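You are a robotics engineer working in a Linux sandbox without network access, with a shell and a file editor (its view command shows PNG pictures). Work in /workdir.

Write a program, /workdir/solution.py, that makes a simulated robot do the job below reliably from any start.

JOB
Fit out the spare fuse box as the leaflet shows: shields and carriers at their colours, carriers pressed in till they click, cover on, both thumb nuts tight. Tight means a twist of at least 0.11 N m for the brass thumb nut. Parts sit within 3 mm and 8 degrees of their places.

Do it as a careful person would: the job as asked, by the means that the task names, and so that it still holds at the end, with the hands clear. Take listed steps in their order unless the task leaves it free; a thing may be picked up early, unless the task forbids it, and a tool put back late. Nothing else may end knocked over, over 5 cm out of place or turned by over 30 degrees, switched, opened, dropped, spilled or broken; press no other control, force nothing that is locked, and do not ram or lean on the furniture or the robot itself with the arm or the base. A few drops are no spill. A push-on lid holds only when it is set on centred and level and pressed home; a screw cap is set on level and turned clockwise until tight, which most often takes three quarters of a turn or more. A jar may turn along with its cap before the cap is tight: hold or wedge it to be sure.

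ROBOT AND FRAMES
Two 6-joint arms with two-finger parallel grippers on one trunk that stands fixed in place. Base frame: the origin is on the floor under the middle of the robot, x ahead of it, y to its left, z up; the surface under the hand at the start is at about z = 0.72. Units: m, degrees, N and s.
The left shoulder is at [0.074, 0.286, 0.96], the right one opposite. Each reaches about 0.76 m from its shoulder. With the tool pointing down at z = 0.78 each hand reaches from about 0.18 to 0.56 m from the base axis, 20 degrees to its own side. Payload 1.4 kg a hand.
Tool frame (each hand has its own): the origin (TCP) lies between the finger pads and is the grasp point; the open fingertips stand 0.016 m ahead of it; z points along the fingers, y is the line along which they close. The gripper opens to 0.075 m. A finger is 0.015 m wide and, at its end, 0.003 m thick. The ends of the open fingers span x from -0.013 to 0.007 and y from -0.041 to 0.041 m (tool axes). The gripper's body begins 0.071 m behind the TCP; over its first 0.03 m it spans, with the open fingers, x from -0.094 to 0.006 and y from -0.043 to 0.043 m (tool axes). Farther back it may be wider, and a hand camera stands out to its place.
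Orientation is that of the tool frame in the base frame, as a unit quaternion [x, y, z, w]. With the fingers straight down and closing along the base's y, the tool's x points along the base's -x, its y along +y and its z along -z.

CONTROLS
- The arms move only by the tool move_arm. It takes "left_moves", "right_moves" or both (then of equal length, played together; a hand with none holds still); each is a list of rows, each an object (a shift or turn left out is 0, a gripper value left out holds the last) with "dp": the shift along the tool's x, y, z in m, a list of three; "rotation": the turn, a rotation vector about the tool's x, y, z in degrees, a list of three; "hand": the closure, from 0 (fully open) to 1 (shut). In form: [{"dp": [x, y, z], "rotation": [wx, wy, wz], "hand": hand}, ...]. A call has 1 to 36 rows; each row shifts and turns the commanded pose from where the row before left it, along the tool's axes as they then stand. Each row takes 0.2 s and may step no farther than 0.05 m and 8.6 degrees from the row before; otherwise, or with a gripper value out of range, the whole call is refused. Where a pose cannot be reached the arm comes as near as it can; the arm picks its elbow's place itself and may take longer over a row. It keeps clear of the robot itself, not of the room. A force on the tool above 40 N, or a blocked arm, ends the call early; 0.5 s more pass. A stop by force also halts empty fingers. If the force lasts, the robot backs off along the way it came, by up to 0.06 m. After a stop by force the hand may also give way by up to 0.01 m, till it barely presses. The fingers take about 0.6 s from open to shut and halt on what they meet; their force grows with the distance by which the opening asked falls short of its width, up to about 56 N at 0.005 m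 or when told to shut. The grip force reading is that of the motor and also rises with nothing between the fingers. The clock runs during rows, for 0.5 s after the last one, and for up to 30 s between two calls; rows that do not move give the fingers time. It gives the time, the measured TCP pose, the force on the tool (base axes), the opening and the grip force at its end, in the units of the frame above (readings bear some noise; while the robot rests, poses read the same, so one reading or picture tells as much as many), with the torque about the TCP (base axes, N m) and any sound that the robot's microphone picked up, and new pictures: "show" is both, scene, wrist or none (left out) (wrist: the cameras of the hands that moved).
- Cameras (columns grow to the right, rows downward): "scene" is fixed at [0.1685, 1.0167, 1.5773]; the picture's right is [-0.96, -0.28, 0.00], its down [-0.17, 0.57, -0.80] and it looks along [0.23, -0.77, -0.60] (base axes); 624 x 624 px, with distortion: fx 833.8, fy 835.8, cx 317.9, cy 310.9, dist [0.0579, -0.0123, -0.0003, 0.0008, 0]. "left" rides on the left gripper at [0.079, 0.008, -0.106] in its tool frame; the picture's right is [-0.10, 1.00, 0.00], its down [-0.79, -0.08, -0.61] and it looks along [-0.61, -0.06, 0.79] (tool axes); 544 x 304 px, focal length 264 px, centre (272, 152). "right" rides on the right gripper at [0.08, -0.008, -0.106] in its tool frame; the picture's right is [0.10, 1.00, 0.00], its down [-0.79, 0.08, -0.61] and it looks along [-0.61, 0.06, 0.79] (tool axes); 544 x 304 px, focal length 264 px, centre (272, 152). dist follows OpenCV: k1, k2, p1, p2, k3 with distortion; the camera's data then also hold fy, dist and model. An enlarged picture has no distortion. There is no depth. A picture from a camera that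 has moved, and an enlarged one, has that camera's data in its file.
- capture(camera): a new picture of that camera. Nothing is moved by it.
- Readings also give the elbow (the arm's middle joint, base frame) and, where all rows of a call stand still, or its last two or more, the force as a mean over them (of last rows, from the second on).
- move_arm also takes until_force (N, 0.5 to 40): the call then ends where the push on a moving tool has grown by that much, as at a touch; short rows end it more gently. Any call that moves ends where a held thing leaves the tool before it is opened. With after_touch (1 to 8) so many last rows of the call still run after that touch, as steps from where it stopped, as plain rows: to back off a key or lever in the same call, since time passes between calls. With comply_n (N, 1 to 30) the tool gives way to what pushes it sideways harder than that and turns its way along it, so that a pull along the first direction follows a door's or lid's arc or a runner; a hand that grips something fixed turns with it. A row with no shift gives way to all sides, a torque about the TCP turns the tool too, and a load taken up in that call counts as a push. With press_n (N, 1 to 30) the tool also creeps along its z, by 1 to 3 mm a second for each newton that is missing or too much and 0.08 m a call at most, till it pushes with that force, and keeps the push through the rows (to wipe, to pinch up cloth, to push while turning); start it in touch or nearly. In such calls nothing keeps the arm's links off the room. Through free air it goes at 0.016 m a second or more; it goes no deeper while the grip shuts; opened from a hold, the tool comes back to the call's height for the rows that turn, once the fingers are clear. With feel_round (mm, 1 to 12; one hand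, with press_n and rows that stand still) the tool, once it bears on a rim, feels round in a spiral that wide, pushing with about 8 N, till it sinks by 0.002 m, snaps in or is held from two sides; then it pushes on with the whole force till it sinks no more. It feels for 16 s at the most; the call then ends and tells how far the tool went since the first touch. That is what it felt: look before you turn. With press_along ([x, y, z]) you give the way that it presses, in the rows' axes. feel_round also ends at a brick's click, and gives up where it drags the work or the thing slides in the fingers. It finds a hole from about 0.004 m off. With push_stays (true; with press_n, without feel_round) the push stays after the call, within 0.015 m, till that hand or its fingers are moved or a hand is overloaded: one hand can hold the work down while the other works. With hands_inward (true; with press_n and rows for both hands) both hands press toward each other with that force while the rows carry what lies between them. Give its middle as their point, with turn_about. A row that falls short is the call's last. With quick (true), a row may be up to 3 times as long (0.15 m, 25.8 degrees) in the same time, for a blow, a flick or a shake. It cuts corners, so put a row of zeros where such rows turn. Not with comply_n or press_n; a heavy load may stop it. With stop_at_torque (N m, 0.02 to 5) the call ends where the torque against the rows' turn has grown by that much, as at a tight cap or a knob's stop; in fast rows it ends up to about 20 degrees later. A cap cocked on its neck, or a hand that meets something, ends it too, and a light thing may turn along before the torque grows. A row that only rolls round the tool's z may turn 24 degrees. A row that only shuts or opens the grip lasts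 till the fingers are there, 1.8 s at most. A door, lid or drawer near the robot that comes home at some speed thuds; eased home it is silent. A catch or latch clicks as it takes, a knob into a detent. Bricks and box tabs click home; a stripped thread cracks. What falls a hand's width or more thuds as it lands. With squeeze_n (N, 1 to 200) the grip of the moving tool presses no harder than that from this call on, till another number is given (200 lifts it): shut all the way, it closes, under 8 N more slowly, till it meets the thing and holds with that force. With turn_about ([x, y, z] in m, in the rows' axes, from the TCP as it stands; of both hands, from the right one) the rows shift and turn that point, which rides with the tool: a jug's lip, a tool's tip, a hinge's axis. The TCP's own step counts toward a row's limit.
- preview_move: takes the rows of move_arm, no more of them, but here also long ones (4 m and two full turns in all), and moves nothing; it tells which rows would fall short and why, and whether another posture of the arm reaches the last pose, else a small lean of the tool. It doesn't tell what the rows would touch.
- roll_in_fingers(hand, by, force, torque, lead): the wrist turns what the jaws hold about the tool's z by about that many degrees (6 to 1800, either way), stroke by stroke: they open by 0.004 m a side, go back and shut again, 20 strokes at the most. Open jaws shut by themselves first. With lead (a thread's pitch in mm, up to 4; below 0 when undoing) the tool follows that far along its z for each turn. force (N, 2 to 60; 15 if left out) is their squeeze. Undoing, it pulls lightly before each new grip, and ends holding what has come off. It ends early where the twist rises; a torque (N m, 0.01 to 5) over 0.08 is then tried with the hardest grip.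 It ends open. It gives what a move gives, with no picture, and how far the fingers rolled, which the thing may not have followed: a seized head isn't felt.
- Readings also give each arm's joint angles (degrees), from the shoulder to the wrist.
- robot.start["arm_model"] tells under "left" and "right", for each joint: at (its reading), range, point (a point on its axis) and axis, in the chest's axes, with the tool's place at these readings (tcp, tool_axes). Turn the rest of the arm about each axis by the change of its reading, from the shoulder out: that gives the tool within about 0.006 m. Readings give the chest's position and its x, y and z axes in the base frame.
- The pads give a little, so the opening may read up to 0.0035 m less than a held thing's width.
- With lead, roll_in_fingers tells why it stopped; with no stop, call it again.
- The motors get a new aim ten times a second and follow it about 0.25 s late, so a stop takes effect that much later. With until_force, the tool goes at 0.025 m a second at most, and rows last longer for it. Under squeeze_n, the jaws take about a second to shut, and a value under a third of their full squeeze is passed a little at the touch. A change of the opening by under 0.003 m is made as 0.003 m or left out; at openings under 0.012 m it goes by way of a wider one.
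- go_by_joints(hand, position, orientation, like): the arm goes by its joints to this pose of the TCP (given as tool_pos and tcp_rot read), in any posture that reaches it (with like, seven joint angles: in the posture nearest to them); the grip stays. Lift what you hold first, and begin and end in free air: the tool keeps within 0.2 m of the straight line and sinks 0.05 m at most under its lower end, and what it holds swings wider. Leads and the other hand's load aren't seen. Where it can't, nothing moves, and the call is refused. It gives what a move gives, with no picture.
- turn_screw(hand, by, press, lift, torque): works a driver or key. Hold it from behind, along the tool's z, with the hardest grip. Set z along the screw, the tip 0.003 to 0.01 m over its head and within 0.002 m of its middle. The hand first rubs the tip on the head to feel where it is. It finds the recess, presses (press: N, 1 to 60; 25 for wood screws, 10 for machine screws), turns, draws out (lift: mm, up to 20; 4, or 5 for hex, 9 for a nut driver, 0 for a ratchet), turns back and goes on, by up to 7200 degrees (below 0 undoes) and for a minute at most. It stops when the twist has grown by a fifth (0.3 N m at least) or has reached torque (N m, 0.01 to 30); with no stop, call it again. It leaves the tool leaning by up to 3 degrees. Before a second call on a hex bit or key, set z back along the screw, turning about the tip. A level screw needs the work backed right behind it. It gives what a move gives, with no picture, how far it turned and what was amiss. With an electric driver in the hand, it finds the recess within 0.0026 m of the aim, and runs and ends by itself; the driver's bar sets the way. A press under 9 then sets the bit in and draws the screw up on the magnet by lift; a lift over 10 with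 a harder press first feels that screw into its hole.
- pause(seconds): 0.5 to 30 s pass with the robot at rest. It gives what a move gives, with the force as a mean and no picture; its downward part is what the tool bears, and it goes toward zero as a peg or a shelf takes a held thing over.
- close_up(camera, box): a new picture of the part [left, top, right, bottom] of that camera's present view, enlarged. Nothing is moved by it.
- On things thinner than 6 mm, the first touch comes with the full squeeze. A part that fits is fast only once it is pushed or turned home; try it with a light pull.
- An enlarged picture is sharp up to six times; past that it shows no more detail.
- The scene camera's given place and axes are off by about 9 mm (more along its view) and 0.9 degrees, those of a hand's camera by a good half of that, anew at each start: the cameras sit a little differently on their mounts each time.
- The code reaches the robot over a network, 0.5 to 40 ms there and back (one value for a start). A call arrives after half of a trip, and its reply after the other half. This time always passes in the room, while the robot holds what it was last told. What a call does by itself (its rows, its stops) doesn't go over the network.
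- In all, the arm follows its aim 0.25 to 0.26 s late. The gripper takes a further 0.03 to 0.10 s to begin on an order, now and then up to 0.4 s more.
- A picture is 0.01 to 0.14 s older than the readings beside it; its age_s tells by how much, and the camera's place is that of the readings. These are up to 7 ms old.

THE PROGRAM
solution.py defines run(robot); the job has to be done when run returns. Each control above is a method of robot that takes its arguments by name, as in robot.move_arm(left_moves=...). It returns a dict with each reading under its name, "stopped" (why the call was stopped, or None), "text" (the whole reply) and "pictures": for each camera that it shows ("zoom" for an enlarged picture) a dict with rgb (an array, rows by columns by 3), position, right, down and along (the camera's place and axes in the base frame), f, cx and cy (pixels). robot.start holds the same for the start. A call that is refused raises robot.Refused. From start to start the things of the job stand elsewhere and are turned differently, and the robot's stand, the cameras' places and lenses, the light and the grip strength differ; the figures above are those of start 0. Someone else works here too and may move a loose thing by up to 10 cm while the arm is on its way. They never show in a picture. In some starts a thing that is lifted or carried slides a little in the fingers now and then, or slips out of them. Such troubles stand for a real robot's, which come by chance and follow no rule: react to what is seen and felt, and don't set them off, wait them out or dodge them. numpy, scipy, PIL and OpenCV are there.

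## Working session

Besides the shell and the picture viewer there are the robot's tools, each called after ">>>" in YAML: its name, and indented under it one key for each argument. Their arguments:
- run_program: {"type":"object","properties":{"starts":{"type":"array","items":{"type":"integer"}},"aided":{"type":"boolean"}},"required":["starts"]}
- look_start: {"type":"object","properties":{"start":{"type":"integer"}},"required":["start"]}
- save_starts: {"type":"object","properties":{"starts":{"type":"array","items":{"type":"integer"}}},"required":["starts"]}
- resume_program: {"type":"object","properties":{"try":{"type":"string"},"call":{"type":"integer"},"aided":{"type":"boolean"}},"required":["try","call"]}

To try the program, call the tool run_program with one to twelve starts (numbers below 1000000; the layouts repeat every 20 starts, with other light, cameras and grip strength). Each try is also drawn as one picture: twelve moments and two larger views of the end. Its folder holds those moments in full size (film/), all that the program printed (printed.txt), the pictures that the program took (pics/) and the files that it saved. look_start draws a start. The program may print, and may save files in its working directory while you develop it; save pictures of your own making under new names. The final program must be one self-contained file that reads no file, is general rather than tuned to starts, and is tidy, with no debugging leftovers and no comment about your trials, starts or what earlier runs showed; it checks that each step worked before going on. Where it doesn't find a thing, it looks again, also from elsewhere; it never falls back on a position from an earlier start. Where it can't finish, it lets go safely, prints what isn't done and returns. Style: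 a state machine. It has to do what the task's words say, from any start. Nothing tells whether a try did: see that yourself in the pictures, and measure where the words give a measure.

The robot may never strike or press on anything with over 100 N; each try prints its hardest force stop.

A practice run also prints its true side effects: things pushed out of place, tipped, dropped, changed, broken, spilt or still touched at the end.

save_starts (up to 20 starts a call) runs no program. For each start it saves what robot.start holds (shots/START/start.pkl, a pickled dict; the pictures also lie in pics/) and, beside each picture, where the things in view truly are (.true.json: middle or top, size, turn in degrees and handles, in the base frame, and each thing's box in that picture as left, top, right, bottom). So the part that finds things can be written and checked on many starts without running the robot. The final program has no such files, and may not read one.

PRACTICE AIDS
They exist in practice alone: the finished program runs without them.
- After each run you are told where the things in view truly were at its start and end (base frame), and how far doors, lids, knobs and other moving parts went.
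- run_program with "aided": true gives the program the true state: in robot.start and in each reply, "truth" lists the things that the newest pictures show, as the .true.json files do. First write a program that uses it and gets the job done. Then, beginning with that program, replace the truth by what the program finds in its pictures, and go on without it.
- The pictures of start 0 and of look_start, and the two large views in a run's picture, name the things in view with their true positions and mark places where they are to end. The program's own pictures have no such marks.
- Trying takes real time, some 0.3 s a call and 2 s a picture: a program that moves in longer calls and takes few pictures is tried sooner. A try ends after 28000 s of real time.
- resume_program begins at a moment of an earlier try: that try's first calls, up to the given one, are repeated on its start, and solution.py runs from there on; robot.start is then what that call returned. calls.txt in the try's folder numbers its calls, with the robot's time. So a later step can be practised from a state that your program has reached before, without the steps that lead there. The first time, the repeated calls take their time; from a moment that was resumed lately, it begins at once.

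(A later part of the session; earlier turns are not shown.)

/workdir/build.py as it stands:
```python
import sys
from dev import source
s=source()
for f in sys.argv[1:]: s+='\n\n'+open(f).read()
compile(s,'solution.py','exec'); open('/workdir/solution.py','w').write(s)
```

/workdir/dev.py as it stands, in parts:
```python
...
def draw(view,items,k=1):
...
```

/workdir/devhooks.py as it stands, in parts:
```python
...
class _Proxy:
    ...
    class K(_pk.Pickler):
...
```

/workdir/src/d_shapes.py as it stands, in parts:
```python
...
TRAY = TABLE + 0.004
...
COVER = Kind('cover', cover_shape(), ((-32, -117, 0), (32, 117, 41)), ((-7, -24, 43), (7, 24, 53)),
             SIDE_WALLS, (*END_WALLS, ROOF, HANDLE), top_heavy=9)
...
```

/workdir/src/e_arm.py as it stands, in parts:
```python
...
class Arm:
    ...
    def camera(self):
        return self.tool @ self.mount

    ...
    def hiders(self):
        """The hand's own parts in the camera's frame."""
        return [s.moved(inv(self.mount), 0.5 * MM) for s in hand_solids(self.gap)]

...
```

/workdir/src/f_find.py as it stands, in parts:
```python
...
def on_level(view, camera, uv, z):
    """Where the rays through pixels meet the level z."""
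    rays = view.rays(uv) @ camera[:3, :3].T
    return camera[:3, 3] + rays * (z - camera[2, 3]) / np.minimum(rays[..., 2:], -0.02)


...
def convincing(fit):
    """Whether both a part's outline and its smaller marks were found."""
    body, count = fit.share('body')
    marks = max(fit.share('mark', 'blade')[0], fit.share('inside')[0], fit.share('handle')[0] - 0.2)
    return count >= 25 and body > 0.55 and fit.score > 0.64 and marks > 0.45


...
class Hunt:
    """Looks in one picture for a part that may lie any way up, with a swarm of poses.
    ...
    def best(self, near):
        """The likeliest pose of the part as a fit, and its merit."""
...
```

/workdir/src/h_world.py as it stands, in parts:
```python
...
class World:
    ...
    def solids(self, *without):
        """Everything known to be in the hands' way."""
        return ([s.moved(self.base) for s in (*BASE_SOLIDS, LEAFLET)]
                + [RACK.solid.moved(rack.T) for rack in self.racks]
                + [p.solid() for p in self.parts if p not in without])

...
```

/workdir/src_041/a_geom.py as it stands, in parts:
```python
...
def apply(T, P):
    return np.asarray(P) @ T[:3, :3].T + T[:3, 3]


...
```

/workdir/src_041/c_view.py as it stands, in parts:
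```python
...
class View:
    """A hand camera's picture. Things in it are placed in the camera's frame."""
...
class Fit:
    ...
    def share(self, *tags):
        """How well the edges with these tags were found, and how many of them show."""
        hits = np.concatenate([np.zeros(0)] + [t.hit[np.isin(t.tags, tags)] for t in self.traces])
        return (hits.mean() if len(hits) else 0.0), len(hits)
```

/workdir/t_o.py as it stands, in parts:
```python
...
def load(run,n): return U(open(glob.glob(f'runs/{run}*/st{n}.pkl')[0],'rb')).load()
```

```bash
cd /workdir && cat src/h_world*
```

```text
# ---------------------------------------------------------------- what is where

SIGHTS = (0.28, 0), (0.22, 30), (0.33, -30)        # distances and headings from which to look


def viewing_pose(arm, point, distance, yaw=0.0, lean=0.0):
    """A tool pose whose camera shows a point above the fingertips; it leans more if it must."""
    for more in range(0, 45, 5):
        R = hand_pose((0, 0, 0), yaw, lean + more)[:3, :3]
        sight = arm.mount[:3, :3] @ unit(np.array([0, -0.25, 1]))
        T = pose(point - R @ (arm.mount[:3, 3] + distance * sight), R)
        T[2, 3] = max(T[2, 3], CLEAR + 0.04)
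        if arm.room(T) > 6:
            return T
    return None


def alike(a, b):
    return (a.kind, a.colour) == (b.kind, b.colour)


class World:
    """The base, the racks and the parts, as the hand cameras last showed them."""

    def __init__(self):
        self.base, self.base_seen, self.racks, self.parts = None, True, [], []
        self.leads = []         # views of where a part was last known to be

    def solids(self, *without):
        """Everything known to be in the hands' way."""
        return ([s.moved(self.base) for s in (*BASE_SOLIDS, LEAFLET)]
                + [RACK.solid.moved(rack.T) for rack in self.racks]
                + [p.solid() for p in self.parts if p not in without])

    def hiders(self, arm, *without):
        """What may hide an edge from this arm's camera, in the camera's frame."""
        back = inv(arm.camera)
        if arm.held is not None:
            arm.held.T = arm.tool @ arm.in_hand
        return arm.hiders() + [p.solid(0.0003).moved(back) for p in self.parts + self.racks
                               if p not in without and norm(p.middle - arm.tool[:3, 3]) < 0.2]

    def over_base(self, point):
        return BASE_SOLIDS[0].depth(apply(inv(self.base), point) * (1, 1, 0) - 0.01 * Z)[0] > 0

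    def rack_at(self, point):
        return next((rack for rack in self.racks if rack.solid(0.02).depth(point)[0] > 0), None)

    def lose(self, part):
        self.parts.remove(part)
        self.leads = [(part.middle, *sight) for sight in SIGHTS]

    def parts_for(self, place):
        return [p for p in self.parts if alike(p, place)]

    def look_around(self, arm, view):
        """Enter the loose parts that the camera shows at rest, and their racks."""
        eye = arm.camera[:3, 3]
        for new in find_parts(view, arm.camera, arm.hiders()):
            same = [p for p in self.parts if norm(p.middle - new.middle) < (0.06 if p.kind is new.kind is COVER else 0.018)]
            drawn = LEAFLET.moved(self.base).hides(eye, eye + 1.5 * (new.middle - eye)[None])[0]
            if drawn or self.over_base(new.middle) or any(p.place or p.fallen or p is arm.held for p in same):
                continue
            if same and alike(same[0], new) and same[0].lying == new.lying:
                same[0].T, same[0].score = new.T, max(new.score, same[0].score)
            elif not same or new.score > same[0].score - 0.05:
                self.parts = [p for p in self.parts if p not in same] + [new]
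        self.find_racks(arm, view)

    def look_for(self, arm, view, sort, near):
        """Enter one part of a sort that may lie anyhow and on anything, if the camera shows it."""
        solids = [] if sort.kind is COVER else self.solids()
        solids += [p.solid(0.012) for p in self.parts_for(sort)]
        fit, merit = Hunt(view, arm.camera, sort, arm.hiders(), solids).best(near)
        part = Part(sort.kind, sort.colour, arm.camera @ fit.T, fit.score, fallen=True)
        P('   hunt', part, f'{merit:.2f} {fit.score:.2f}', fit.count, part.middle * 1000, part.T[2, :3])
        likely = merit > 0.44 and fit.score > 0.74 and convincing(fit) and on_table(part.middle)
        if likely and self.see_again(arm, part, 5):
            self.parts.append(part)

    def find_racks(self, arm, view):
        """Enter the racks in which the carriers in this picture stand."""
        for part in self.parts:
            if part.kind is CARRIER and not (part.lying or self.over_base(part.middle) or self.rack_at(part.T[:3, 3])):
                guesses = (inv(arm.camera) @ part.T @ shift(y=y) for y in (-0.07, 0, 0.07))
                fit = max((Fit([view], RACK.shape, T, spread(3, 1.5), self.hiders(arm), reach=4) for T in guesses),
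                          key=lambda fit: fit.score * (fit.count > 80))
                P('   rack?', part, fit.score, fit.count)
                if fit.score > 0.6 and fit.count > 80:
                    self.racks.append(Part(RACK, 'black', arm.camera @ fit.T))

    def see_rack(self, arm, rack, views):
        """Measure a rack anew; by what pose it was off."""
        fit = Fit(views, RACK.shape, inv(arm.camera) @ rack.T, spread(4, 1), self.hiders(arm, rack), 3, 6)
        P('   rack', f'{fit.score:.2f}', fit.count, untwist(inv(rack.T) @ arm.camera @ fit.T) / spread(1, 1))
        if fit.score < 0.45:
            raise Setback('the rack is not clearly seen')
        before, rack.T = rack.T, arm.camera @ fit.T
        return rack.T @ inv(before)

    def survey(self, arm, point, distance=0.28, yaw=0.0, missing=None):
        T = viewing_pose(arm, np.array([*point[:2], TRAY]), distance, yaw)
        if T is not None:
            arm.travel(T)
            view = arm.look()
            if missing:
                self.look_for(arm, view, missing, point)
            self.look_around(arm, view)

    def see_again(self, arm, part, search):
        """Measure a resting part anew from where the hand is; False if it isn't there."""
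        guess, hiders = inv(arm.camera) @ part.T, self.hiders(arm, part)
        view = arm.look() if part.kind is COVER else arm.look(apply(inv(arm.camera), part.middle))
        doubt = resting_doubt(part.kind, part.T)
        if part.fallen or self.over_base(part.middle) and part.kind is not NUT:
            doubt, hiders = spread(4, 5), hiders + [FRAME.moved(inv(arm.camera) @ self.base)]
        if search < 5:
            doubt[:3] = 1.5 * MM
        fit = Fit([view], part.kind.shape, guess, doubt, hiders, 3.5 if search > 4 else 2.5, search)
        P('   see', part, f'{fit.score:.2f}', untwist(inv(guess) @ fit.T) / spread(1, 1))
        if convincing(fit):
            part.T = arm.camera @ fit.T
        return convincing(fit)

    def see_held(self, arm):
        """Measure how the held part sits in the fingers, where it may have slid; gives the picture."""
        part, back = arm.held, inv(arm.mount)
        view = arm.look(None if part.kind is COVER else apply(back, (0, 0, 0.022)))
        across = np.abs(arm.in_hand[1, :3]) > 0.7
        doubt = np.r_[np.where(across, 0.7 * MM, 3 * MM), np.radians(np.where(across, 5, 1))]
        slides = [shift(x * MM, 0, z * MM) for z in (0, 3, -3, 6, 9) for x in (0, 4, -4)]
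        pivots = [pose(FINGERTIP) @ turn(Y, angle) @ pose(-FINGERTIP) for angle in (15, -15, 30, -30)]
        fits = []
        for change in slides + pivots:
            fits.append(Fit([view], part.kind.shape, back @ change @ arm.in_hand, doubt, arm.hiders()))
            if fits[0].score > 0.77:
                break
        fit = max(fits, key=lambda fit: fit.score + 0.03 * (fit is fits[0]))
        P('   held', f'{fit.score:.2f}', untwist(inv(back @ arm.in_hand) @ fit.T) / spread(1, 1), fits.index(fit))
        if fit.score < 0.6 or fit.count < 25:
            raise Setback(f'the {part} is not seen in the fingers')
        arm.in_hand = arm.mount @ fit.T
        return view

    def base_guesses(self, arm, view, shape, hiders):
        guess = inv(arm.camera) @ self.base
        yield Fit([view], shape, guess, spread(6, 0.3), hiders, reach=6, tags=('label', 'plate', 'shield')).T
        yield guess
        yield Fit([view], shape, guess, spread(8, 0.5), hiders, reach=5, search=15).T
        found = find_base(view, arm.camera, arm.hiders(), spread(15, 2))
        if found is not None:
            yield found.T

    def see_base(self, arm, views):
        """Measure the base anew, from pictures taken where the hand is; the first is the whole view."""
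        fitted = [p for p in self.parts if p.place and p.place.done and p.kind in (SHIELD, COVER)]
        shape = base_shape(tuple(p.place.way for p in fitted if p.kind is SHIELD), COVER in [p.kind for p in fitted])
        hiders, fits = self.hiders(arm, *fitted), []
        for start in self.base_guesses(arm, views[0], shape, hiders):
            guess = inv(arm.camera) @ levelled(arm.camera @ start, PLATE)
            fits.append(Fit(views, shape, guess, spread(6, 1), hiders, reach=3, start=start))
            if fits[-1].score > 0.76:
                break
        fit = max(fits, key=lambda f: f.score)
        P('   base', f'{fit.score:.2f}', len(fits), fit.count, untwist(inv(self.base) @ arm.camera @ fit.T) / spread(1, 1))
        self.base_seen = fit.score > 0.57
        if not self.base_seen:
            raise Setback('the base is not clearly seen')
        moved = arm.camera @ fit.T @ inv(self.base)
        for part in self.parts:
            if part is not arm.held and self.over_base(part.middle):
                part.T = moved @ part.T
        self.base = arm.camera @ fit.T

    def overlook_base(self, arm, yaw=0):
        """Measure the base from where the whole of it shows; gives the picture."""
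        T = viewing_pose(arm, apply(self.base, (-0.02, 0, 0)), 0.25, yaw, 10)
        if T is not None:
            arm.travel(T)
        view = arm.look()
        self.see_base(arm, [view])
        return view

    def sits(self, arm, part, seat, view):
        """Whether a part shows in its seat: held to the seat's level it fits as well as left free."""
        guess = inv(arm.camera) @ self.base @ seat
        hiders = self.hiders(arm, part) + [FRAME.moved(guess)] * (part.kind is SHIELD)
        level = Fit([view], part.kind.shape, guess, np.r_[spread(2, 0)[:2], 1e-4, 0.003, 0.003, 0.03], hiders, 2.5)
        free = Fit([view], part.kind.shape, guess, spread(4, 5), hiders, 3.5, 4)
        P('  sits', part, f'{level.score:.2f} {free.score:.2f}', *(untwist(inv(guess) @ f.T) / spread(1, 1) for f in (level, free)))
        slack = 0.08 if tilt_of(inv(guess) @ free.T) < 4 else 0.02
        play = 0.0018 if part.kind is SHIELD else 0.0027
        return level.score > max(0.6, free.score - slack) and norm((level.T - guess)[:3, 3]) < play

    def measure(self, arm, seat):
        """The held part's pose in the frame of a seat on the base, from new pictures."""
        near = self.see_held(arm)
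        self.see_base(arm, [arm.look(), near])
        return inv(self.base @ seat) @ arm.tool @ arm.in_hand


def learn_hand(arm):
    for x, y, yaw in ((0.4, 0.36, 0), (0.42, 0.22, 20), (0.4, 0.42, -30), (0.36, 0.3, 50)):
        arm.move(hand_pose((x, arm.sign * y, 0.9), arm.sign * yaw, 10), pace=0.035)
        if arm.find_fingers():
            return
    raise Setback(f'the {arm.side} camera does not show its fingers well')


def learn_arm(arm, world):
    """Look at the base from several postures, to learn how far the readings are off."""
    views = ((0, 0.27, 0, 5), (0.05, 0.2, 0, 25), (-0.03, 0.22, -55, 5), (0.08, 0.22, -15, -5),
             (0.08, 0.22, 40, 15), (0, 0.2, -30, 30), (0.03, 0.3, 15, 15), (-0.05, 0.3, -10, 20))
    for along, distance, yaw, lean in views:
        middle = shift(0.45, 0.05, PLATE) if world.base is None else world.base
        T = viewing_pose(arm, apply(middle, (-0.02, arm.sign * along, 0)), distance, arm.sign * yaw, lean)
        if T is None:
            continue
        arm.move(T, pace=0.035, rest=5)
        fit = find_base(arm.look(), arm.camera, arm.hiders(), spread(15, 4))
        if fit is not None:
            if world.base is None:
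                world.base = levelled(arm.camera @ fit.T, PLATE)
            arm.calibrate(world.base, fit)
        if len(arm.sightings) >= 6:
            break
    if len(arm.sightings) < 3:
        raise Setback('the base is not to be seen')
```

```bash
cd /workdir && cat src/i_skills*
```

```text
# ---------------------------------------------------------------- handling

FREE_TWIST = 0.05       # N m, about what the joints' friction reads as
TIGHT = 0.19            # N m over that friction, well above the 0.11 asked for


def way_out(T):
    """The steepest way up along which the pads of a hand at T slide off a part."""
    return unit(Z - T[2, 1] * T[:3, 1])


def take(arm, world, part, grip):
    """Come down on a part by sight and shut the fingers on it; False if it has moved."""
    planned = part.T
    arm.travel(shift(z=0.05) @ part.T @ grip.T)
    arm.grip(grip.width + SPARE)
    for tries in range(7):
        if not world.see_again(arm, part, 4 if tries else 14):
            world.lose(part)
            arm.rise(0.05 * (tries > 0))
            world.look_around(arm, arm.look())
            return False
        if np.abs(untwist(inv(planned) @ part.T) / spread(14, 12)).max() > 1:
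            return False
        goal = part.T @ grip.T
        closing, out = goal[:3, 1], way_out(goal)
        along, across, up = np.array([np.cross(closing, out), closing, out]) @ (arm.tool - goal)[:3, 3] / MM
        P('   off', np.array([along, across, up]))
        fine = np.array([1.8 if part.kind is NUT else 3, 3.5, 0.15 * grip.depth / MM])
        if (np.abs([along, across, up]) < fine * (1 + np.array([0.12, 0.12, 0.3]) * tries)).all():
            break
        above = up > grip.depth / MM and (up > 25 or max(abs(along), abs(across)) > 3.5)
        arm.move(pose(out * above * (grip.depth + 0.006)) @ goal, pace=0.012)
    else:
        raise Setback(f'the fingers do not get down to the {part}')
    arm.grip(0, 25 if part.kind is SHIELD else 45)
    P('   gap', arm.gap, grip.width, arm.reply[arm.side + '_grasp_force'])
    if abs(arm.gap - grip.width + 0.001) > 0.003:
        arm.grip(grip.width + SPARE)
        raise Setback(f'the fingers missed the {part}')
    arm.held, arm.in_hand, arm.clicked, arm.slipped = part, inv(arm.tool) @ part.T, False, False
    arm.in_hand[1, 3] = inv(grip.T)[1, 3]
    return True


def let_go(arm, spare=LET_GO):
    arm.held.T, arm.held = arm.tool @ arm.in_hand, None
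    arm.grip(arm.gap + 0.001 + spare)
    back = pose(0.028 * way_out(arm.tool)) @ arm.tool
    if abs(arm.tool[2, 1]) > 0.3 and arm.room(back) > 1.5:
        arm.move(back, pace=0.006, free=False)
    arm.rise(0.04, pace=0.012, free=False)


class Place:
    """Where a part belongs on the base."""

    rack, steepest = None, 44

    def __init__(self, kind, colour, y, z, way=None):
        self.kind, self.colour, self.way, self.seat = kind, colour, way, shift(0, y * MM, z * MM)
        self.on_stud, self.done, self.put_off = abs(y) == STUD, False, 0

    def __str__(self):
        return f'{self.colour} {self.kind.name}' + (f' in way {self.way + 1}' if self.way is not None else '')

    def where(self, world):
        return world.base @ self.seat

    def height(self, world, part):
        return (inv(self.where(world)) @ part.T)[2, 3]

    def bother(self, grip, side):
        """A nut is brought onto its stud well only if the camera sees it from above."""
        return self.on_stud * ((grip.lean - 5) / 10) ** 2

    def entries(self, world):
        """For each side that the part may tilt to, its poses on its way in."""
        S = self.where(world)
        if self.kind is SHIELD:
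            return {side: [S @ tilted_shield(side, 0, 1)] for side in (1, -1)}
        if self.kind is CARRIER:
            return {side: [S @ tilted_carrier(side, 0, 4, 0), S] for side in (1, -1)}
        return {0: [S]}


class Rest:
    """Where a part is left for a while, in a rack or on a level face.

    It may be let go tilted about an axis of its own, as it then rights itself.
    """

    done = on_stud = False

    def __init__(self, kind, T, rack=None, axis=X):
        self.kind, self.T, self.rack, self.axis = kind, T, rack, axis
        self.steepest = 44 if rack else 86

    def __str__(self):
        return 'rack' if self.rack else 'table'

    def where(self, world):
        return self.T

    def tipped(self, tilt):
        """The part's pose there when it is tilted onto one of its edges."""
        T, box = self.T @ turn(self.axis, tilt), self.kind.holds[0]
        return shift(z=apply(self.T, box)[:, 2].min() - apply(T, box)[:, 2].min()) @ T

    def bother(self, grip, tilt):
        return (tilt / 22) ** 2

    def entries(self, world):
        """The tilts that stay well short of the one at which the part would topple."""
        height = lambda tilt: apply(self.tipped(tilt), self.kind.balance)[2]
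        return {tilt: [self.tipped(tilt)] for tilt in sorted(range(-40, 41, 10), key=abs)
                if height(1.4 * tilt) >= height(1.3 * tilt)}


def tilted_shield(side, inward, height):
    """A shield's pose over its seat, with its near corner low: so many mm inward and up."""
    corner = np.array([-24, side * 12, 0]) * MM
    return pose(corner + np.array([inward, -side * inward, height]) * MM,
                rot(Y, -4.5) @ rot(X, -side * 9)) @ pose(-corner)


def tilted_carrier(side, along, across, height):
    """A carrier's pose over its seat, with its blades' low corners so many mm from the slots' middle."""
    return pose(np.array([along, side * across, height]) * MM,
                rot(X, -side * 12)) @ shift(0, -side * 0.00375, 0.018)


def set_shield(arm, world, place, side):
    """Put the shield's low corner into its pocket, slide it into the pocket's corner and let go."""
    corner, pushes = np.array([-24, side * 12, 0]) * MM, 0
    arm.travel(world.base @ place.seat @ tilted_shield(side, 3, 26) @ inv(arm.in_hand))
    for _ in range(12):
        E = world.measure(arm, place.seat)
        x, y, z = (apply(E, corner) - corner) * (1, -side, 1) / MM
        P('  corner', np.array([x, y, z]), np.degrees(rotvec(E[:3, :3])))
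        S = world.base @ place.seat
        if z > 13 or z > 3 and min(x, y) < 0.7:
            pushes = 0
            arm.hover(S @ tilted_shield(side, 3, 9))
        elif z > 3:
            arm.lead(*[S @ tilted_shield(side, 3, height) for height in ((6, -1) if z > 6 else [1 - z])])
        elif max(x, y) > 0.4 and pushes < 3:
            pushes += 1
            arm.lead(S @ tilted_shield(side, -2 - pushes, min(-0.5, 0.3 - z)))
        else:
            return let_go(arm)
    raise Setback(f'the {arm.held} does not go into its pocket')


def set_carrier(arm, world, place, side):
    """Sweep the blades' low corners into the shield's slots, then set the carrier upright."""
    way, step = 1, 'hover'
    arm.travel(world.base @ place.seat @ tilted_carrier(side, -4.5, 1, 20) @ inv(arm.in_hand))
    for _ in range(16):
        E = world.measure(arm, place.seat)
        x, y, z = apply(E, (0, side * 0.00375, -0.018)) * (way, side, 1) / MM
        P('  blade', step, np.array([x, y, z]), np.degrees(rotvec(E[:3, :3])))
        S = world.base @ place.seat
        tilted = lambda along, across, height: S @ tilted_carrier(side, way * along, across, height)
        if step == 'upright':
            if z < -3.5:
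                return
            way, step = -way, 'hover'
            arm.rise(0.008, free=False)
        if step == 'hover':
            if z > 9 or not -9 < x < -1.5:
                arm.hover(tilted(-4.5, 1, 5))
            else:
                arm.lead(tilted(min(x, -4), 1, -2.5), tilted(5, 1, -3), pace=0.0015)
                step = 'sweep'
        elif x > 3.3 and z > -1.5:
            way = -way
            arm.lead(tilted(5, 1, -3), pace=0.0015)
        else:
            arm.lead(tilted(0, 6.5, -5), S @ shift(z=0.009), S @ shift(z=0.006), pace=0.003)
            step = 'upright'
    raise Setback(f'the {arm.held} does not go into its shield')


def press_carrier(arm):
    """Press harder and harder till the carrier clicks, then ease off."""
    since = arm.q
    for newtons in (5, 9, 13, 17, 21, 25, 29, 32, 34, 34, 34):
        arm.push(newtons, arm.in_hand[:3, 3], since)
        P('  push', newtons, 'snap' * arm.clicked)
        if arm.clicked:
            break
    for share in (0.5, 0):
        arm.push(share * newtons, arm.in_hand[:3, 3], since)


def cover_pose(first, second):
    """The cover's pose with its holes so many mm off their places; the first is by the switch."""
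    a, b = (np.add(off, (0, y, 41)) * MM for off, y in ((first, -STUD), (second, STUD)))
    y = unit(b - a)
    x = unit(np.cross(y, Z))
    return pose(a, np.c_[x, y, np.cross(x, y)]) @ shift(0, STUD * MM, -0.041)


def set_cover(arm, world):
    """Lower the cover round the studs, and dab one hole onto its stud and then the other.

    The cover hides the base, so it is the cover's sinking that tells when a stud is through.
    """
    def lead(first, second, pace=0.003):
        arm.lead(world.base @ cover_pose(first, second), pace=pace)
        E = inv(world.base) @ arm.tool @ arm.in_hand
        holes = np.array([apply(E, (0, y * MM, 0.041)) / MM - (0, y, 41) for y in (-STUD, STUD)])
        P('  holes', np.array(first), np.array(second), *holes)
        return holes

    def dab(hole, asides, lead_hole):
        aim = np.zeros(2)
        for aside in asides:
            lead_hole((*aim + aside, 17))
            *landed, height = lead_hole((*aim + aside, 3))[hole]
            if height < 8:
                return
            lead_hole((*landed, 22))
            world.see_held(arm)
            aim = np.clip(aim - 0.4 * (landed - aside), -3, 3)
        raise Setback('the cover does not find a stud')

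    arm.travel(world.base @ shift(z=0.062) @ inv(arm.in_hand))
    world.see_held(arm)
    arm.hover(world.base @ shift(z=0.055))
    for heights in ((40, 40), (24, 30)):
        if (lead(heights[0] * Z, heights[1] * Z, 0.005)[:, 2] - heights).max() > 6:
            raise Setback('the cover meets something on its way down')
    world.see_held(arm)
    spiral = [rot(Z, 137 * k)[:2, 0] * (1.5 + 0.15 * k) * (k > 1) for k in range(24)]
    dab(0, spiral, lambda off: lead(off, (*off[:2], 14 + off[2] / 2)))
    across = [np.array([x, 0]) for x in (0, 0, 2, -2, 3.5, -3.5, 1, -1, 5, -5)]
    dab(1, across, lambda off: lead((0, 0, 1), (off[0], 0, off[2])))
    for x in (0, 2, -2):
        if lead((x, 0, -5), (x, 0, -5))[:, 2].max() < 2:
            break
    let_go(arm)


def set_down(arm, T):
    """Stand the held part on a level face, by leading it a little below its pose there."""
    arm.travel(shift(z=0.015) @ T @ inv(arm.in_hand))
    arm.hover(shift(z=0.008) @ T)
    arm.lead(shift(z=-0.005) @ T, pace=0.003)
    let_go(arm, 0.008)


def set_in_rack(arm, world, rest, tilt):
    """Sweep a carrier's blades across a rack's top till they drop into its slots, and let go."""
    corner = np.array([0, np.sign(-tilt) * 0.00375, -0.018])
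    sunk = -apply(inv(rest.T) @ rest.tipped(tilt), corner)[2] / MM
    way, swept, presses = 1, False, 0

    def at(along, height):
        return rest.T @ shift(way * along * MM, 0, (sunk + height) * MM) @ inv(rest.T) @ rest.tipped(tilt)

    arm.travel(at(-3.5, 22) @ inv(arm.in_hand))
    for _ in range(16):
        near = world.see_held(arm)
        rest.T = world.see_rack(arm, rest.rack, [arm.look(), near]) @ rest.T
        x, _, z = apply(inv(rest.T) @ arm.tool @ arm.in_hand, corner) * (way, 1, 1) / MM
        P('  rack', x, z, sunk)
        if z < 3 - sunk:
            return let_go(arm, 0.01)
        if z < -2.5:
            presses += 1
            if presses > 3:
                break
            arm.lead(at(0, -sunk - 3), pace=0.003)
        elif swept or z > 9 or not 1 < abs(x) < 6:
            if swept:
                arm.rise(0.007, free=False)
            arm.hover(at(-3, 5))
            swept = False
        else:
            way, swept = -way if x > 0 else way, True
            arm.lead(at(-abs(x), -3), at(5, -4.5), pace=0.0015)
    raise Setback(f'the {arm.held} does not go into the rack')


def set_nut(arm, world, place):
    """Stand the nut on the stud's tip, again and again, till it sinks to the thread; start it there.

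    The camera errs most along its line of sight. How much, the tip's known height shows.
    """
    def at(xy, height):
        return place.where(world) @ pose((np.r_[xy, height] + error) * MM)

    aim, aside, error, on_tip = np.zeros(2), np.zeros(2), np.zeros(3), [TIP - 1]
    arm.travel(at(aim, 21) @ inv(arm.in_hand))
    world.measure(arm, place.seat)
    sight = (inv(place.where(world)) @ arm.camera)[:3, 3]
    for hop in range(16):
        arm.hover(at(aim + aside, 13.5 if hop else 16))
        arm.lead(at(aim + aside, 3))
        seen = world.measure(arm, place.seat)[:3, 3] / MM
        by_stud = seen - sight * (seen[:2] @ sight[:2]) / (sight[:2] @ sight[:2])
        centred = norm(by_stud[:2]) < 1.6 and abs(by_stud[2] - THREAD) < 1.8
        P('  nut', aim, aside, seen, by_stud, centred, np.median(on_tip))
        if centred:
            turn_nut(arm, world, heading_of(arm.tool) - 40, 20, [FREE_TWIST] * 5)
        else:
            on_tip.append(seen[2])
        if centred and seen[2] < np.median(on_tip) - 2 or arm.holds_fast():
            return let_go(arm, 0.012)
        error = sight / sight[2] * (np.median(on_tip) - TIP)
        miss = (seen - error)[:2]
        aim = np.clip(aim - 0.5 * (miss - aside), -3, 3)
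        aside = rot(Z, 130 * hop)[:2, 0] * 1.3 * (norm(miss) < 1.3)
    raise Setback('the nut does not go onto its stud')


def strokes_for(arm, seat):
    """The grip with which a hand can be carried farthest round a stud, and its last and first heading."""
    choices = []
    for lean in (10, 15, 20, 25):
        grip = shift(z=-0.0005) @ nut_grip(0, lean).T
        room = {heading: arm.room(flat(*seat[:3, 3], heading) @ grip) for heading in range(-160, 161, 10)}
        for good, run in itertools.groupby(room, lambda heading: room[heading] > 9):
            run = list(run)[-21:]
            choices.append((good * (run[-1] - run[0]), grip, run[0], run[-1]))
    return max(choices, key=lambda choice: choice[0])


def grip_on_stud(arm, world, nut, grip, heading):
    """Bring the open fingers round a nut on its stud by sight, and shut them."""
    world.see_base(arm, [arm.look()])
    seat = nut.place.where(world)
    if not (world.see_again(arm, nut, 4) or world.see_again(arm, nut, 9)):
        nut.T = seat @ shift(z=nut.place.height(world, nut))
    goal = pose((*nut.T[:2, 3], seat[2, 3]), seat[:3, :3] @ rot(Z, heading - yaw_of(seat))) @ grip
    if (arm.tool - goal)[2, 3] > 0.012:
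        arm.move(shift(z=0.014) @ goal)
    for _ in range(3):
        P('   off', (inv(goal) @ arm.tool)[:3, 3] / MM, 'nut at', (inv(seat) @ nut.T)[:3, 3] / MM)
        if (np.abs(inv(goal) @ arm.tool)[:3, 3] < np.array([2.5, 2.5, 1.8]) * MM).all():
            break
        arm.move(goal)
    arm.grip(0, 40)
    if arm.gap < 0.016:
        world.lose(nut)
        raise Setback('the nut is not on its stud')
    arm.in_hand = inv(arm.tool) @ nut.T
    arm.in_hand[1, 3] = 0


def turn_nut(arm, world, last, step, twists):
    """Turn the gripped nut clockwise in steps, to the heading `last`; True once it is tight.

    `twists` gathers the readings so far, most of which are only the joints' friction.
    """
    axis = pose((arm.tool @ arm.in_hand)[:3, 3], world.base[:3, :3])
    grip, heading = inv(axis) @ arm.tool, heading_of(arm.tool)
    while heading > last:
        heading = max(heading - (3 if twists[-1] > np.median(twists) + 0.08 else step), last)
        if arm.room(axis @ turn(Z, heading - heading_of(axis @ grip)) @ grip) < 4:
            break
        arm.swing(shift(z=-0.002) @ axis, grip, heading)
        twists.append(arm.twist)
        if min(twists[-2:]) > np.median(twists) + TIGHT:
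            return True
    return False


def screw_down(arm, world, nut):
    """Screw a nut down its stud, stroke by stroke, till it bears the twist; the fingers end open."""
    sweep, grip, last, first = strokes_for(arm, nut.place.where(world))
    arm.travel(flat(*nut.place.where(world)[:3, 3] + 0.022 * Z, first) @ grip)
    arm.grip(0.032)
    twists = [FREE_TWIST] * 5
    for stroke in range(4000 // max(sweep, 60)):
        grip_on_stud(arm, world, nut, grip, first)
        n = len(twists)
        tight = turn_nut(arm, world, last, sweep if nut.place.height(world, nut) > 0.003 else 25, twists)
        P('  stroke', stroke, first, last, np.array(twists[n:]))
        arm.grip(0.032)
        if tight:
            return arm.rise(0.04, pace=0.012, free=False)
        arm.swing(nut.place.where(world), grip, first)
    raise Setback('the nut does not get tight')
```

```bash
cd /workdir && cat src/j_job*
```

```text
# ---------------------------------------------------------------- the job

PATIENCE = 12           # setbacks in a row, after which the job is given up
TRAY_VIEWS = ((-0.09, 0.31), (0.07, 0.31), (0, 0.37), (0, 0.25), (-0.11, 0.37), (0.1, 0.37), (0.1, 0.25))
SWEEP = [(x, side * y, *sight) for sight in SIGHTS      # views all over the table, a part's own side first
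         for side in (1, -1) for y in (0.31, 0.15, 0.42, 0) for x in (-0.09, 0.07)]


class Job:
    """The state machine: each state is a method that returns the next one."""

    def __init__(self, robot):
        self.arms = self.left, self.right = Arm(robot, 'left'), Arm(robot, 'right')
        self.world = World()
        self.places = [Place(SHIELD, WAYS[way], way_y(way), 0, way) for way in (0, 1, 2, 5, 4, 3)]
        self.places += [Place(CARRIER, WAYS[way], way_y(way), 12, way) for way in (5, 4, 3, 2, 1, 0)]
        self.places += [Place(COVER, 'cream', 0, 0)]
        self.places += [Place(NUT, 'brass', side * STUD, 41) for side in (1, -1)]
        self.arm = self.part = self.place = self.plan = None
        self.goal = self.side = self.origin = None      # where the part in hand goes, and where it was
        self.setbacks = self.refits = self.searches = 0
        self.prepared, self.misses = False, []

    def run(self):
        state = self.prepare
        while state:
            try:
                P('#', state.__name__, max(a.reply['time'] for a in self.arms))
                state = state()
            except (Setback, self.left.robot.Refused) as trouble:
                print(f'{state.__name__}: {trouble}')
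                P('!!', trouble)
                self.setbacks += 1
                state = self.recover if self.setbacks < PATIENCE + 4 else self.report

    def use(self, arm):
        """Make way for an arm."""
        if self.arm not in (None, arm):
            self.arm.park()
        self.arm = arm
        return arm

    def prepare(self):
        for arm in self.arms:
            self.arm = arm
            arm.get_in_step()
            arm.park()
        self.arm = None
        for arm, kinds in ((self.right, (CARRIER, NUT)), (self.left, (SHIELD, COVER))):
            learn_hand(self.use(arm))
            learn_arm(arm, self.world)
            for k, (x, y) in enumerate(TRAY_VIEWS):
                if k < 2 or any(self.lacks(place) for place in self.places if place.kind in kinds):
                    self.world.survey(arm, self.beside_base(x, arm.sign * y))
        self.prepared = True
        return self.choose

    def beside_base(self, x, y):
        return self.world.base[:3, 3] + (x, y - 0.025, 0)

    def lacks(self, place):
        """Whether fewer parts of a place's sort are known than the box takes."""
        return len(self.world.parts_for(place)) < sum(alike(other, place) for other in self.places)

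    def choose(self):
        """Pick the next place in the leaflet's order, a part for it, and an arm and a grip.

        A place for which no part can be had is put off till the others of its step are done.
        """
        world, due = self.world, [place for place in self.places if not place.done]
        if not due or self.setbacks >= PATIENCE:
            return self.finish
        if not self.prepared:
            return self.prepare
        due = [place for place in due if place.kind is due[0].kind]
        place = self.place = min(due, key=lambda place: place.put_off)
        if self.lacks(place) and (world.leads or self.searches < len(SWEEP)):
            return self.search
        parts = [p for p in world.parts_for(place) if not (p.place and p.place.done)]
        if not parts:
            place.put_off, self.searches, self.setbacks = place.put_off + 1, 0, self.setbacks + 5
            raise Setback(f'no part is seen for the {place}')
        parts = [p for p in parts if world.over_base(p.middle)][:1] or parts
        if place.on_stud and parts[0].place is place:
            self.part, self.goal = parts[0], place
            return self.tighten
        plan = min((self.route(part) for part in parts), key=lambda plan: plan.cost)
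        if plan.arm is None:
            place.put_off += 1
            for part in parts if place.put_off > 1 else ():
                world.lose(part)
            raise Setback(f'no arm can bring a part for the {place}')
        self.plan, self.part, self.goal, self.side = plan, plan.part, plan.goal, plan.side
        P('==', self.part, '->', self.goal, self.plan.arm.side, round(self.plan.cost, 1), self.plan.grip.yaw, self.plan.grip.lean, self.plan.side)
        return self.pick

    def route(self, part):
        """The plan for a part's next move: to its place, or to a stop if that makes it easier."""
        world, best = self.world, Plan()
        if not part.lying:
            planner = Planner(self.arms, part, fitting_grips(part), world.solids(part), self.misses)
            best = planner.plan(self.place, world)
            if best.cost > 3.5:
                best = self.by_way_of(self.base_stops(part), planner, best)
        if best.cost > (12 if part.fallen else 30):
            planner = Planner(self.arms, part, salvage_grips(part), world.solids(part), self.misses)
            best = self.by_way_of(self.rack_stops(part) + self.table_stops(part), planner, best)
        return best

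    def by_way_of(self, stops, planner, best):
        """The best of a plan and those to these stops, with what is then left to do counted in."""
        world, part = self.world, planner.part
        for stop in stops:
            left = Part(part.kind, part.colour, stop.where(world))
            extra = 3 if left.lying else 1
            plan = planner.plan(stop, world, best.cost - extra - 4 * left.lying)
            if plan.arm is None:
                continue
            if left.lying and part.kind is CARRIER:
                onward = Planner(self.arms, left, salvage_grips(left), planner.solids)
                extra += min([30] + [onward.plan(rest, world, 30).cost for rest in self.rack_stops(part)])
            elif not (left.lying or stop.rack):
                extra += Planner(self.arms, left, fitting_grips(left), planner.solids).plan(self.place, world).cost / 2
            plan.cost += extra
            best = min(best, plan, key=lambda plan: plan.cost)
        return best

    def base_stops(self, part):
        """Where on the base a standing part may wait, to be taken on from there with a new grip."""
        if part.place or part.kind is COVER:
            return []
        if part.kind is NUT:
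            return [Place(NUT, 'brass', y, 41) for y in (-70, 70)]
        return [p for p in self.places if p.kind is part.kind and not p.done and p is not self.place]

    def vacant(self, rests, part):
        others = [p.T for p in self.world.parts if p is not part]
        return [rest for rest in rests if all(norm((T - rest.T)[:2, 3]) > 0.05 for T in others)]

    def rack_stops(self, part):
        return self.vacant([Rest(CARRIER, rack.T @ shift(y=y * MM), rack)
                            for rack in self.world.racks for y in (0, 70, -70) if part.kind is CARRIER], part)

    def table_stops(self, part):
        """Free spots in front of the base, or in its tray for the cover.

        A carrier is laid on its side there, and so is a cover that lies on its back.
        """
        kind, base = part.kind, self.world.base
        if kind is COVER:
            stance, axes = turn(Y, 90 * (part.T[2, 2] < -0.7)), [Y]
            spots = [flat(*self.beside_base(0, 0.31)[:2], TRAY, yaw) for yaw in range(0, 360, 30)]
        else:
            stance, axes = (ON_SIDE, [X, Z]) if kind is CARRIER else (np.eye(4), [X, Y])
            spots = [base @ flat(-0.115, y * MM, TABLE - PLATE, yaw) for y in (-50, 40) for yaw in (-90, -45, -135, 0, 180)]
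        stance = shift(z=np.abs(stance[2, :3]) @ kind.size / 2) @ stance @ pose(-kind.middle)
        return self.vacant([Rest(kind, spot @ stance, axis=axis) for axis in axes for spot in spots], part)

    def search(self):
        """Look for a missing part: round where it was lost, then all over."""
        if self.world.leads:
            point, *sight = self.world.leads.pop(0)
        else:
            x, y, *sight = SWEEP[self.searches]
            point = self.beside_base(x, y if self.place.kind in (SHIELD, COVER) else -y)
            self.searches += 1
        arm = self.arm if abs(point[1]) < 0.1 else self.left if point[1] > 0 else self.right
        self.world.survey(self.use(arm), point, *sight, self.place)
        return self.choose

    def pick(self):
        arm, world, part, plan = self.use(self.plan.arm), self.world, self.part, self.plan
        if part.kind is COVER and plan.goal is self.place:
            in_the_way = part.fallen and norm((part.middle - world.base[:3, 3])[:2]) < 0.2
            arm.travel(world.base @ shift(z=0.09 if in_the_way else 0.02) @ plan.spin @ plan.grip.T)
            world.see_base(arm, [arm.look()])
        self.misses.append((arm.side, plan.grip.yaw))
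        if not take(arm, world, part, plan.grip):
            self.setbacks += 0.5
            return self.choose
        rack = world.rack_at(part.T[:3, 3]) if part.kind is CARRIER and not part.lying else None
        self.origin, part.place, part.fallen = part.place or Rest(part.kind, part.T, rack), None, False
        self.refits, self.searches, self.misses, world.leads = 0, 0, [], []
        arm.in_hand = arm.in_hand @ inv(plan.spin)
        arm.rise(0.035, pace=0.008, free=False)
        world.see_held(arm)
        return self.fit

    def fit(self):
        """Bring the held part to its goal and leave it there."""
        arm, world, goal = self.arm, self.world, self.goal
        if goal.rack:
            set_in_rack(arm, world, goal, self.side)
        elif isinstance(goal, Rest):
            set_down(arm, goal.tipped(self.side))
        elif goal.kind is SHIELD:
            set_shield(arm, world, goal, self.side)
        elif goal.kind is CARRIER:
            set_carrier(arm, world, goal, self.side)
            if goal is self.place:
                press_carrier(arm)
                if not arm.clicked and world.measure(arm, goal.seat)[2, 3] > 0.003:
                    raise Setback(f'the {goal} does not click')
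            let_go(arm)
        elif goal.kind is COVER:
            set_cover(arm, world)
        elif goal.on_stud:
            set_nut(arm, world, goal)
            self.part.place = goal
            return self.tighten
        else:
            arm.travel(goal.where(world) @ shift(z=0.02) @ inv(arm.in_hand))
            world.measure(arm, goal.seat)
            set_down(arm, goal.where(world))
        return self.check

    def tighten(self):
        seat = self.goal.where(self.world)
        arm = max(self.arms, key=lambda arm: strokes_for(arm, seat)[0] + 30 * (arm is self.arm))
        screw_down(self.use(arm), self.world, self.part)
        return self.check

    def check(self):
        """Look whether the part sits where it should."""
        arm, world, part, goal = self.arm, self.world, self.part, self.goal
        if isinstance(goal, Rest):
            world.lose(part)
            world.survey(arm, part.middle, 0.22)
            return self.choose
        part.place = goal
        if part.kind is COVER:
            view = world.overlook_base(arm)
        else:
            view = arm.look(apply(inv(arm.camera), part.middle))
            world.see_base(arm, [arm.look(), view])
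        if part.kind is NUT:
            seated = world.see_again(arm, part, 4) and goal.height(world, part) < 0.004
        else:
            seated = world.sits(arm, part, goal.seat, view) or part.kind is CARRIER
        if seated and goal is self.place:
            part.T, goal.done, self.setbacks = goal.where(world), True, 0
        elif not (world.see_again(arm, part, 4) or world.see_again(arm, part, 10)):
            world.lose(part)
            raise Setback(f'the {part} is not where it was left')
        elif goal is self.place:
            raise Setback(f'the {goal} does not sit well')
        return self.choose

    def recover(self):
        """Get the hand clear, and go on with the part if it is still held."""
        arm, world, part = self.arm, self.world, self.arm.held
        if part and self.goal.on_stud and arm.gap > 0.008 and arm.holds_fast():
            part.T, part.place = arm.tool @ arm.in_hand, self.goal
        if part is None or arm.clicked or part.place:
            arm.held = None
            arm.grip(min(arm.gap + 0.008, OPEN))
        else:
            arm.grip(0)
        arm.rise(0.035, pace=0.012, free=False)
        if not arm.in_step:
            arm.get_in_step()
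        if not world.base_seen:
            world.overlook_base(arm, (20, 0, -20)[int(self.setbacks) % 3])
        if part is None or part.place:
            return self.choose
        if arm.clicked:
            return self.check
        if arm.gap > 0.008 or self.plan.grip.width < 0.008 and not arm.slipped:
            return self.replan
        print(f'the {part} has slipped out of the fingers')
        part.T, arm.held = arm.tool @ arm.in_hand, None
        world.lose(part)
        arm.grip(OPEN)
        return self.choose

    def replan(self):
        """Try the goal again with the part as it is now held; failing that, put the part down."""
        arm, world, grip = self.arm, self.world, self.plan.grip
        self.refits += 1
        goals = [self.goal] * (self.refits % 3 > 0 and self.setbacks < PATIENCE) + [self.origin] * (self.refits < 6)
        goals += self.table_stops(self.part)
        grip.T = inv(arm.in_hand)
        planner = Planner([arm], self.part, [grip], world.solids(self.part))
        for goal in goals:
            plan = planner.plan(goal, world)
            if plan.arm:
                self.goal, self.side, arm.in_hand = goal, plan.side, arm.in_hand @ inv(plan.spin)
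                P('==', self.part, '-->', goal, plan.cost)
                break
        return self.fit

    def finish(self):
        self.arm.park()
        return self.report

    def report(self):
        for place in self.places:
            if not place.done:
                print(f'not done: the {place}')


def run(robot):
    Job(robot).run()
```

```bash
cd /workdir && python3 build.py devhooks.py && python3 lint.py; cat t_o.py t_hunt.py t_route.py lint.py dev.py; ls runs | tail -30
```

```text
unused local width in __init__
unused local side in finger_sections
unused local z in hand_points
unused local far in hand_points
unused local thick in hand_points
unused local shape in find_fingers
unused local view in find_fingers
unused local ray in find_fingers
unused local overlap in patch_guesses
unused local slides in patch_guesses
unused local rays in __init__
unused local paints in merits
unused local back in hiders
unused local height in entries
unused local E in lead
unused local onward in by_way_of
unused local others in vacant
unused local base in table_stops
unused local spots in table_stops
unused globals {'_time', 'run'}
unused methods []
unused attrs set()
from dev import *
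def P(*a): print(*a)
exec(source())
class U(pickle.Unpickler):
    def persistent_load(self, k): return None if k == 'robot' else globals()[k]
def load(run,n): return U(open(glob.glob(f'runs/{run}*/st{n}.pkl')[0],'rb')).load()
from t_o import *
import sys,time
CASES={'a':(142,242,123),'b':(145,230,114),'c':(146,396,188),'d':(152,298,148),'e':(157,247,122),'f':(158,252,129),'g':(149,523,256),'h':(149,542,262),'i':(143,430,201),'j':(143,512,235),'k':(153,702,329),'l':(155,750,331),'m':(153,281,140),'n':(150,105,43),'o':(155,306,139),'p':(140,77,29)}
ims=[]
for c in sys.argv[1]:
    s,call,k=CASES[c]; job=load(f'041_start{s}',call); L=pickle.load(open(f'runs/041_start{s}/log.pkl','rb')); w=job.world
    for i in range(k,min(len(L),k+int(sys.argv[2]))):
        l=L[i]
        if l['zoom']: continue
        arm=job.left if l['side']=='left' else job.right; arm.q,arm.gap=l['q'],l['gap']
        v=View(l['pic']); t=time.time(); K=w.lost.kind
        near=on_level(v,arm.camera,np.array([272,86.]),TRAY)
        f,m=Hunt(v,arm.camera,w.lost,arm.hiders(),w.solids() if K is not COVER else []).best(near); t1=time.time()-t; T=arm.camera@f.T
        if m>0.3 and f.score>0.6: print(c,i,w.lost,f'{t1:.1f}s m {m:.2f} fit {f.score:.2f} {f.count} mk {f.share("mark","blade","inside","handle")[0]:.2f} {convincing(f):d}',(apply(T,K.middle)*1000).round(),T[2,:3].round(1),flush=True)
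from t_o import *
import sys,time
CASES={'a':(142,242,127),'b':(145,230,114),'c':(146,396,188),'d':(152,298,148),'e':(157,247,123),'f':(158,252,129),'g':(149,523,256),'i':(143,430,201),'j':(143,512,240),'k':(153,702,329),'l':(155,750,332),'m':(153,281,140),'o':(155,306,141)}
def fix(job):
    w=job.world
    for p in w.parts+w.racks: p.fallen=False
    for p in job.places: p.put_off=0
    w.leads=[]
for c in sys.argv[1]:
    s,call,i=CASES[c]; job=load(f'041_start{s}',call); L=pickle.load(open(f'runs/041_start{s}/log.pkl','rb')); w=job.world; fix(job)
    l=L[i]; arm=job.left if l['side']=='left' else job.right; arm.q,arm.gap=l['q'],l['gap']; v=View(l['pic']); arm.look=lambda *a,**k: v
    w.look_for(arm,v,job.place,on_level(v,arm.camera,np.array([272,86.]),TRAY))
    part=w.parts[-1]
    for k in range(4):
        t=time.time(); p=job.route(part)
        if p.arm is None: print(c,'no plan',time.time()-t); break
        g=p.grip; T=part.T@g.T
        G=(p.goal.entries(w)[p.side][0])@p.spin@g.T
        print(c,part,'->',p.goal,p.arm.side,f'cost {p.cost:.1f} w {g.width*1000:.0f} d {g.depth*1000:.0f} lean {g.lean} aside {g.aside} side {p.side} tilt {180-tilt_of(T):.0f} {180-tilt_of(G):.0f} clear {1000*clearance(T,g.width+SPARE,w.solids(part)):.1f} {time.time()-t:.1f}s',p.arm.inverse(G).round())
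        if p.goal is job.place: break
        part.T=p.goal.where(w); part.fallen=False
    if p.arm is None:
        S=w.solids(part); r=sorted(((clearance(part.T@g.T,g.width+SPARE,S),g) for g in salvage_grips(part) if (part.T@g.T)[2,2]<-.7),key=lambda x:-x[0])
        for cl,g in r[:8]: print(round(cl*1000,1),g.yaw,g.lean,g.aside,g.width,g.depth,[round(a.room(part.T@g.T)) for a in job.arms])
import ast,builtins,sys,symtable
src=open('solution.py').read(); t=symtable.symtable(src,'s','exec')
g={s.get_name() for s in t.get_symbols() if s.is_assigned() or s.is_imported() or s.is_namespace()}|set(dir(builtins))
used=set()
def walk(t):
    for s in t.get_symbols():
        if s.is_referenced() and s.is_global():
            used.add(s.get_name())
            if s.get_name() not in g: print('undefined',s.get_name(),'in',t.get_name())
        if t.get_type()=='function' and s.is_local() and s.is_assigned() and not s.is_referenced() and s.get_name()!='_' and not any(s.get_name() in [x.get_name() for x in c.get_symbols()] for c in t.get_children()): print('unused local',s.get_name(),'in',t.get_name())
    for c in t.get_children(): walk(c)
walk(t)
print('unused globals',g-set(dir(builtins))-used)
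tree=ast.parse(src); attrs={n.attr for n in ast.walk(tree) if isinstance(n,ast.Attribute) and isinstance(n.ctx,ast.Load)}
print('unused methods',[f.name for c in tree.body if isinstance(c,ast.ClassDef) for f in c.body if isinstance(f,ast.FunctionDef) and f.name not in attrs and f.name[:2]!='__'])
print('unused attrs',{n.attr for n in ast.walk(tree) if isinstance(n,ast.Attribute) and isinstance(n.ctx,ast.Store)}-attrs)
import glob, pickle, numpy as np, cv2
from mont import mont
np.set_printoptions(precision=2,suppress=True,linewidth=200)
def source(parts=None):
    return ''.join(open(f).read() for f in sorted(glob.glob('/workdir/src/*.py')) if parts is None or f.split('/')[-1][0] in parts)
def draw(view,items,k=1):
    im=cv2.resize(view.rgb,None,fx=k,fy=k,interpolation=cv2.INTER_CUBIC)
    for tr in items:
        hit=getattr(tr,'hit',np.ones(len(tr.k)))
        for p,h in zip(tr.uv,hit):
            q=((p+.5)*k-.5)*16
            cv2.circle(im,(int(q[0]),int(q[1])),16,(0,255,255) if h>.5 else (255,0,255),-1,cv2.LINE_AA,4)
    return im
039_start108
039_start109
039_start110
039_start111
039_start112
039_start113
040_start104
040_start114
040_start115
040_start116
040_start117
040_start118
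040_start119
040_start120
040_start121
040_start123
040_start126
040_start131
041_start140
041_start142
041_start143
041_start145
041_start146
041_start149
041_start150
041_start152
041_start153
041_start155
041_start157
041_start158
```

```bash
cd /workdir && export OMP_NUM_THREADS=1 && cat > t_h2.py <<'E'
from t_o import *
import sys,time
CASES={'n':(150,105,43),'o':(155,306,139),'m':(153,281,140),'p':(140,77,29)}
for c in sys.argv[1]:
    s,call,k=CASES[c]; job=load(f'041_start{s}',call); L=pickle.load(open(f'runs/041_start{s}/log.pkl','rb')); w=job.world
    for p in w.parts+w.racks: p.fallen=False
    ims=[]
    for i in range(k,min(len(L),k+int(sys.argv[2]))):
        l=L[i]
        if l['zoom']: continue
        arm=job.left if l['side']=='left' else job.right; arm.q,arm.gap=l['q'],l['gap']
        v=View(l['pic']); t=time.time(); K=w.lost.kind
        near=on_level(v,arm.camera,np.array([272,86.]),TRAY)
        f,m=Hunt(v,arm.camera,w.lost,arm.hiders(),w.solids() if K is not COVER else []).best(near); t1=time.time()-t; T=arm.camera@f.T
        print(c,i,w.lost,f'{t1:.1f}s m {m:.2f} fit {f.score:.2f} {f.count} body {f.share("body")} mk {f.share("mark")} {convincing(f):d}',(apply(T,K.middle)*1000).round(),T[2,:3].round(1),flush=True)
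        ims.append(draw(v,f.traces,1))
    cv2.imwrite(f'v/h_{c}.png',np.vstack([np.hstack((ims+[ims[0]*0]*3)[j:j+2]) for j in range(0,min(len(ims),4),2)])[...,::-1])
E
python3 t_h2.py n 4 & python3 t_h2.py o 4; wait
```

```text
o 139 yellow shield 3.2s m 0.64 fit 0.82 83 body (np.float64(0.8186653991790441), 83) mk (0.0, 0) 0 [436. 172. 776.] [-0.4  0.9  0. ]
n 43 white shield 3.2s m 0.48 fit 0.81 83 body (np.float64(0.8062507035180781), 83) mk (0.0, 0) 0 [468. 246. 741.] [-0.9 -0.   0.3]
o 140 yellow shield 2.9s m 0.61 fit 0.81 56 body (np.float64(0.8097972967829806), 56) mk (0.0, 0) 0 [448. 175. 750.] [-0.2  0.9  0.3]
n 44 white shield 2.9s m 0.53 fit 0.85 108 body (np.float64(0.8456909449763838), 108) mk (0.0, 0) 0 [461. 249. 738.] [-0.  1. -0.]
o 141 yellow shield 2.9s m 0.54 fit 0.83 117 body (np.float64(0.8296286028806449), 117) mk (0.0, 0) 0 [444. 170. 756.] [-0.1 -1.   0.1]
n 45 white shield 2.9s m 0.56 fit 0.83 61 body (np.float64(0.825069302561579), 61) mk (0.0, 0) 0 [466. 243. 740.] [-0.2 -1.   0. ]
o 142 yellow shield 2.9s m 0.46 fit 0.67 83 body (np.float64(0.6673770921590445), 83) mk (0.0, 0) 0 [431. 195. 764.] [ 0.4 -0.6  0.7]
n 46 white shield 3.0s m 0.42 fit 0.77 83 body (np.float64(0.7729068488405213), 83) mk (0.0, 0) 0 [461. 248. 747.] [-0.6  0.8  0.2]
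```

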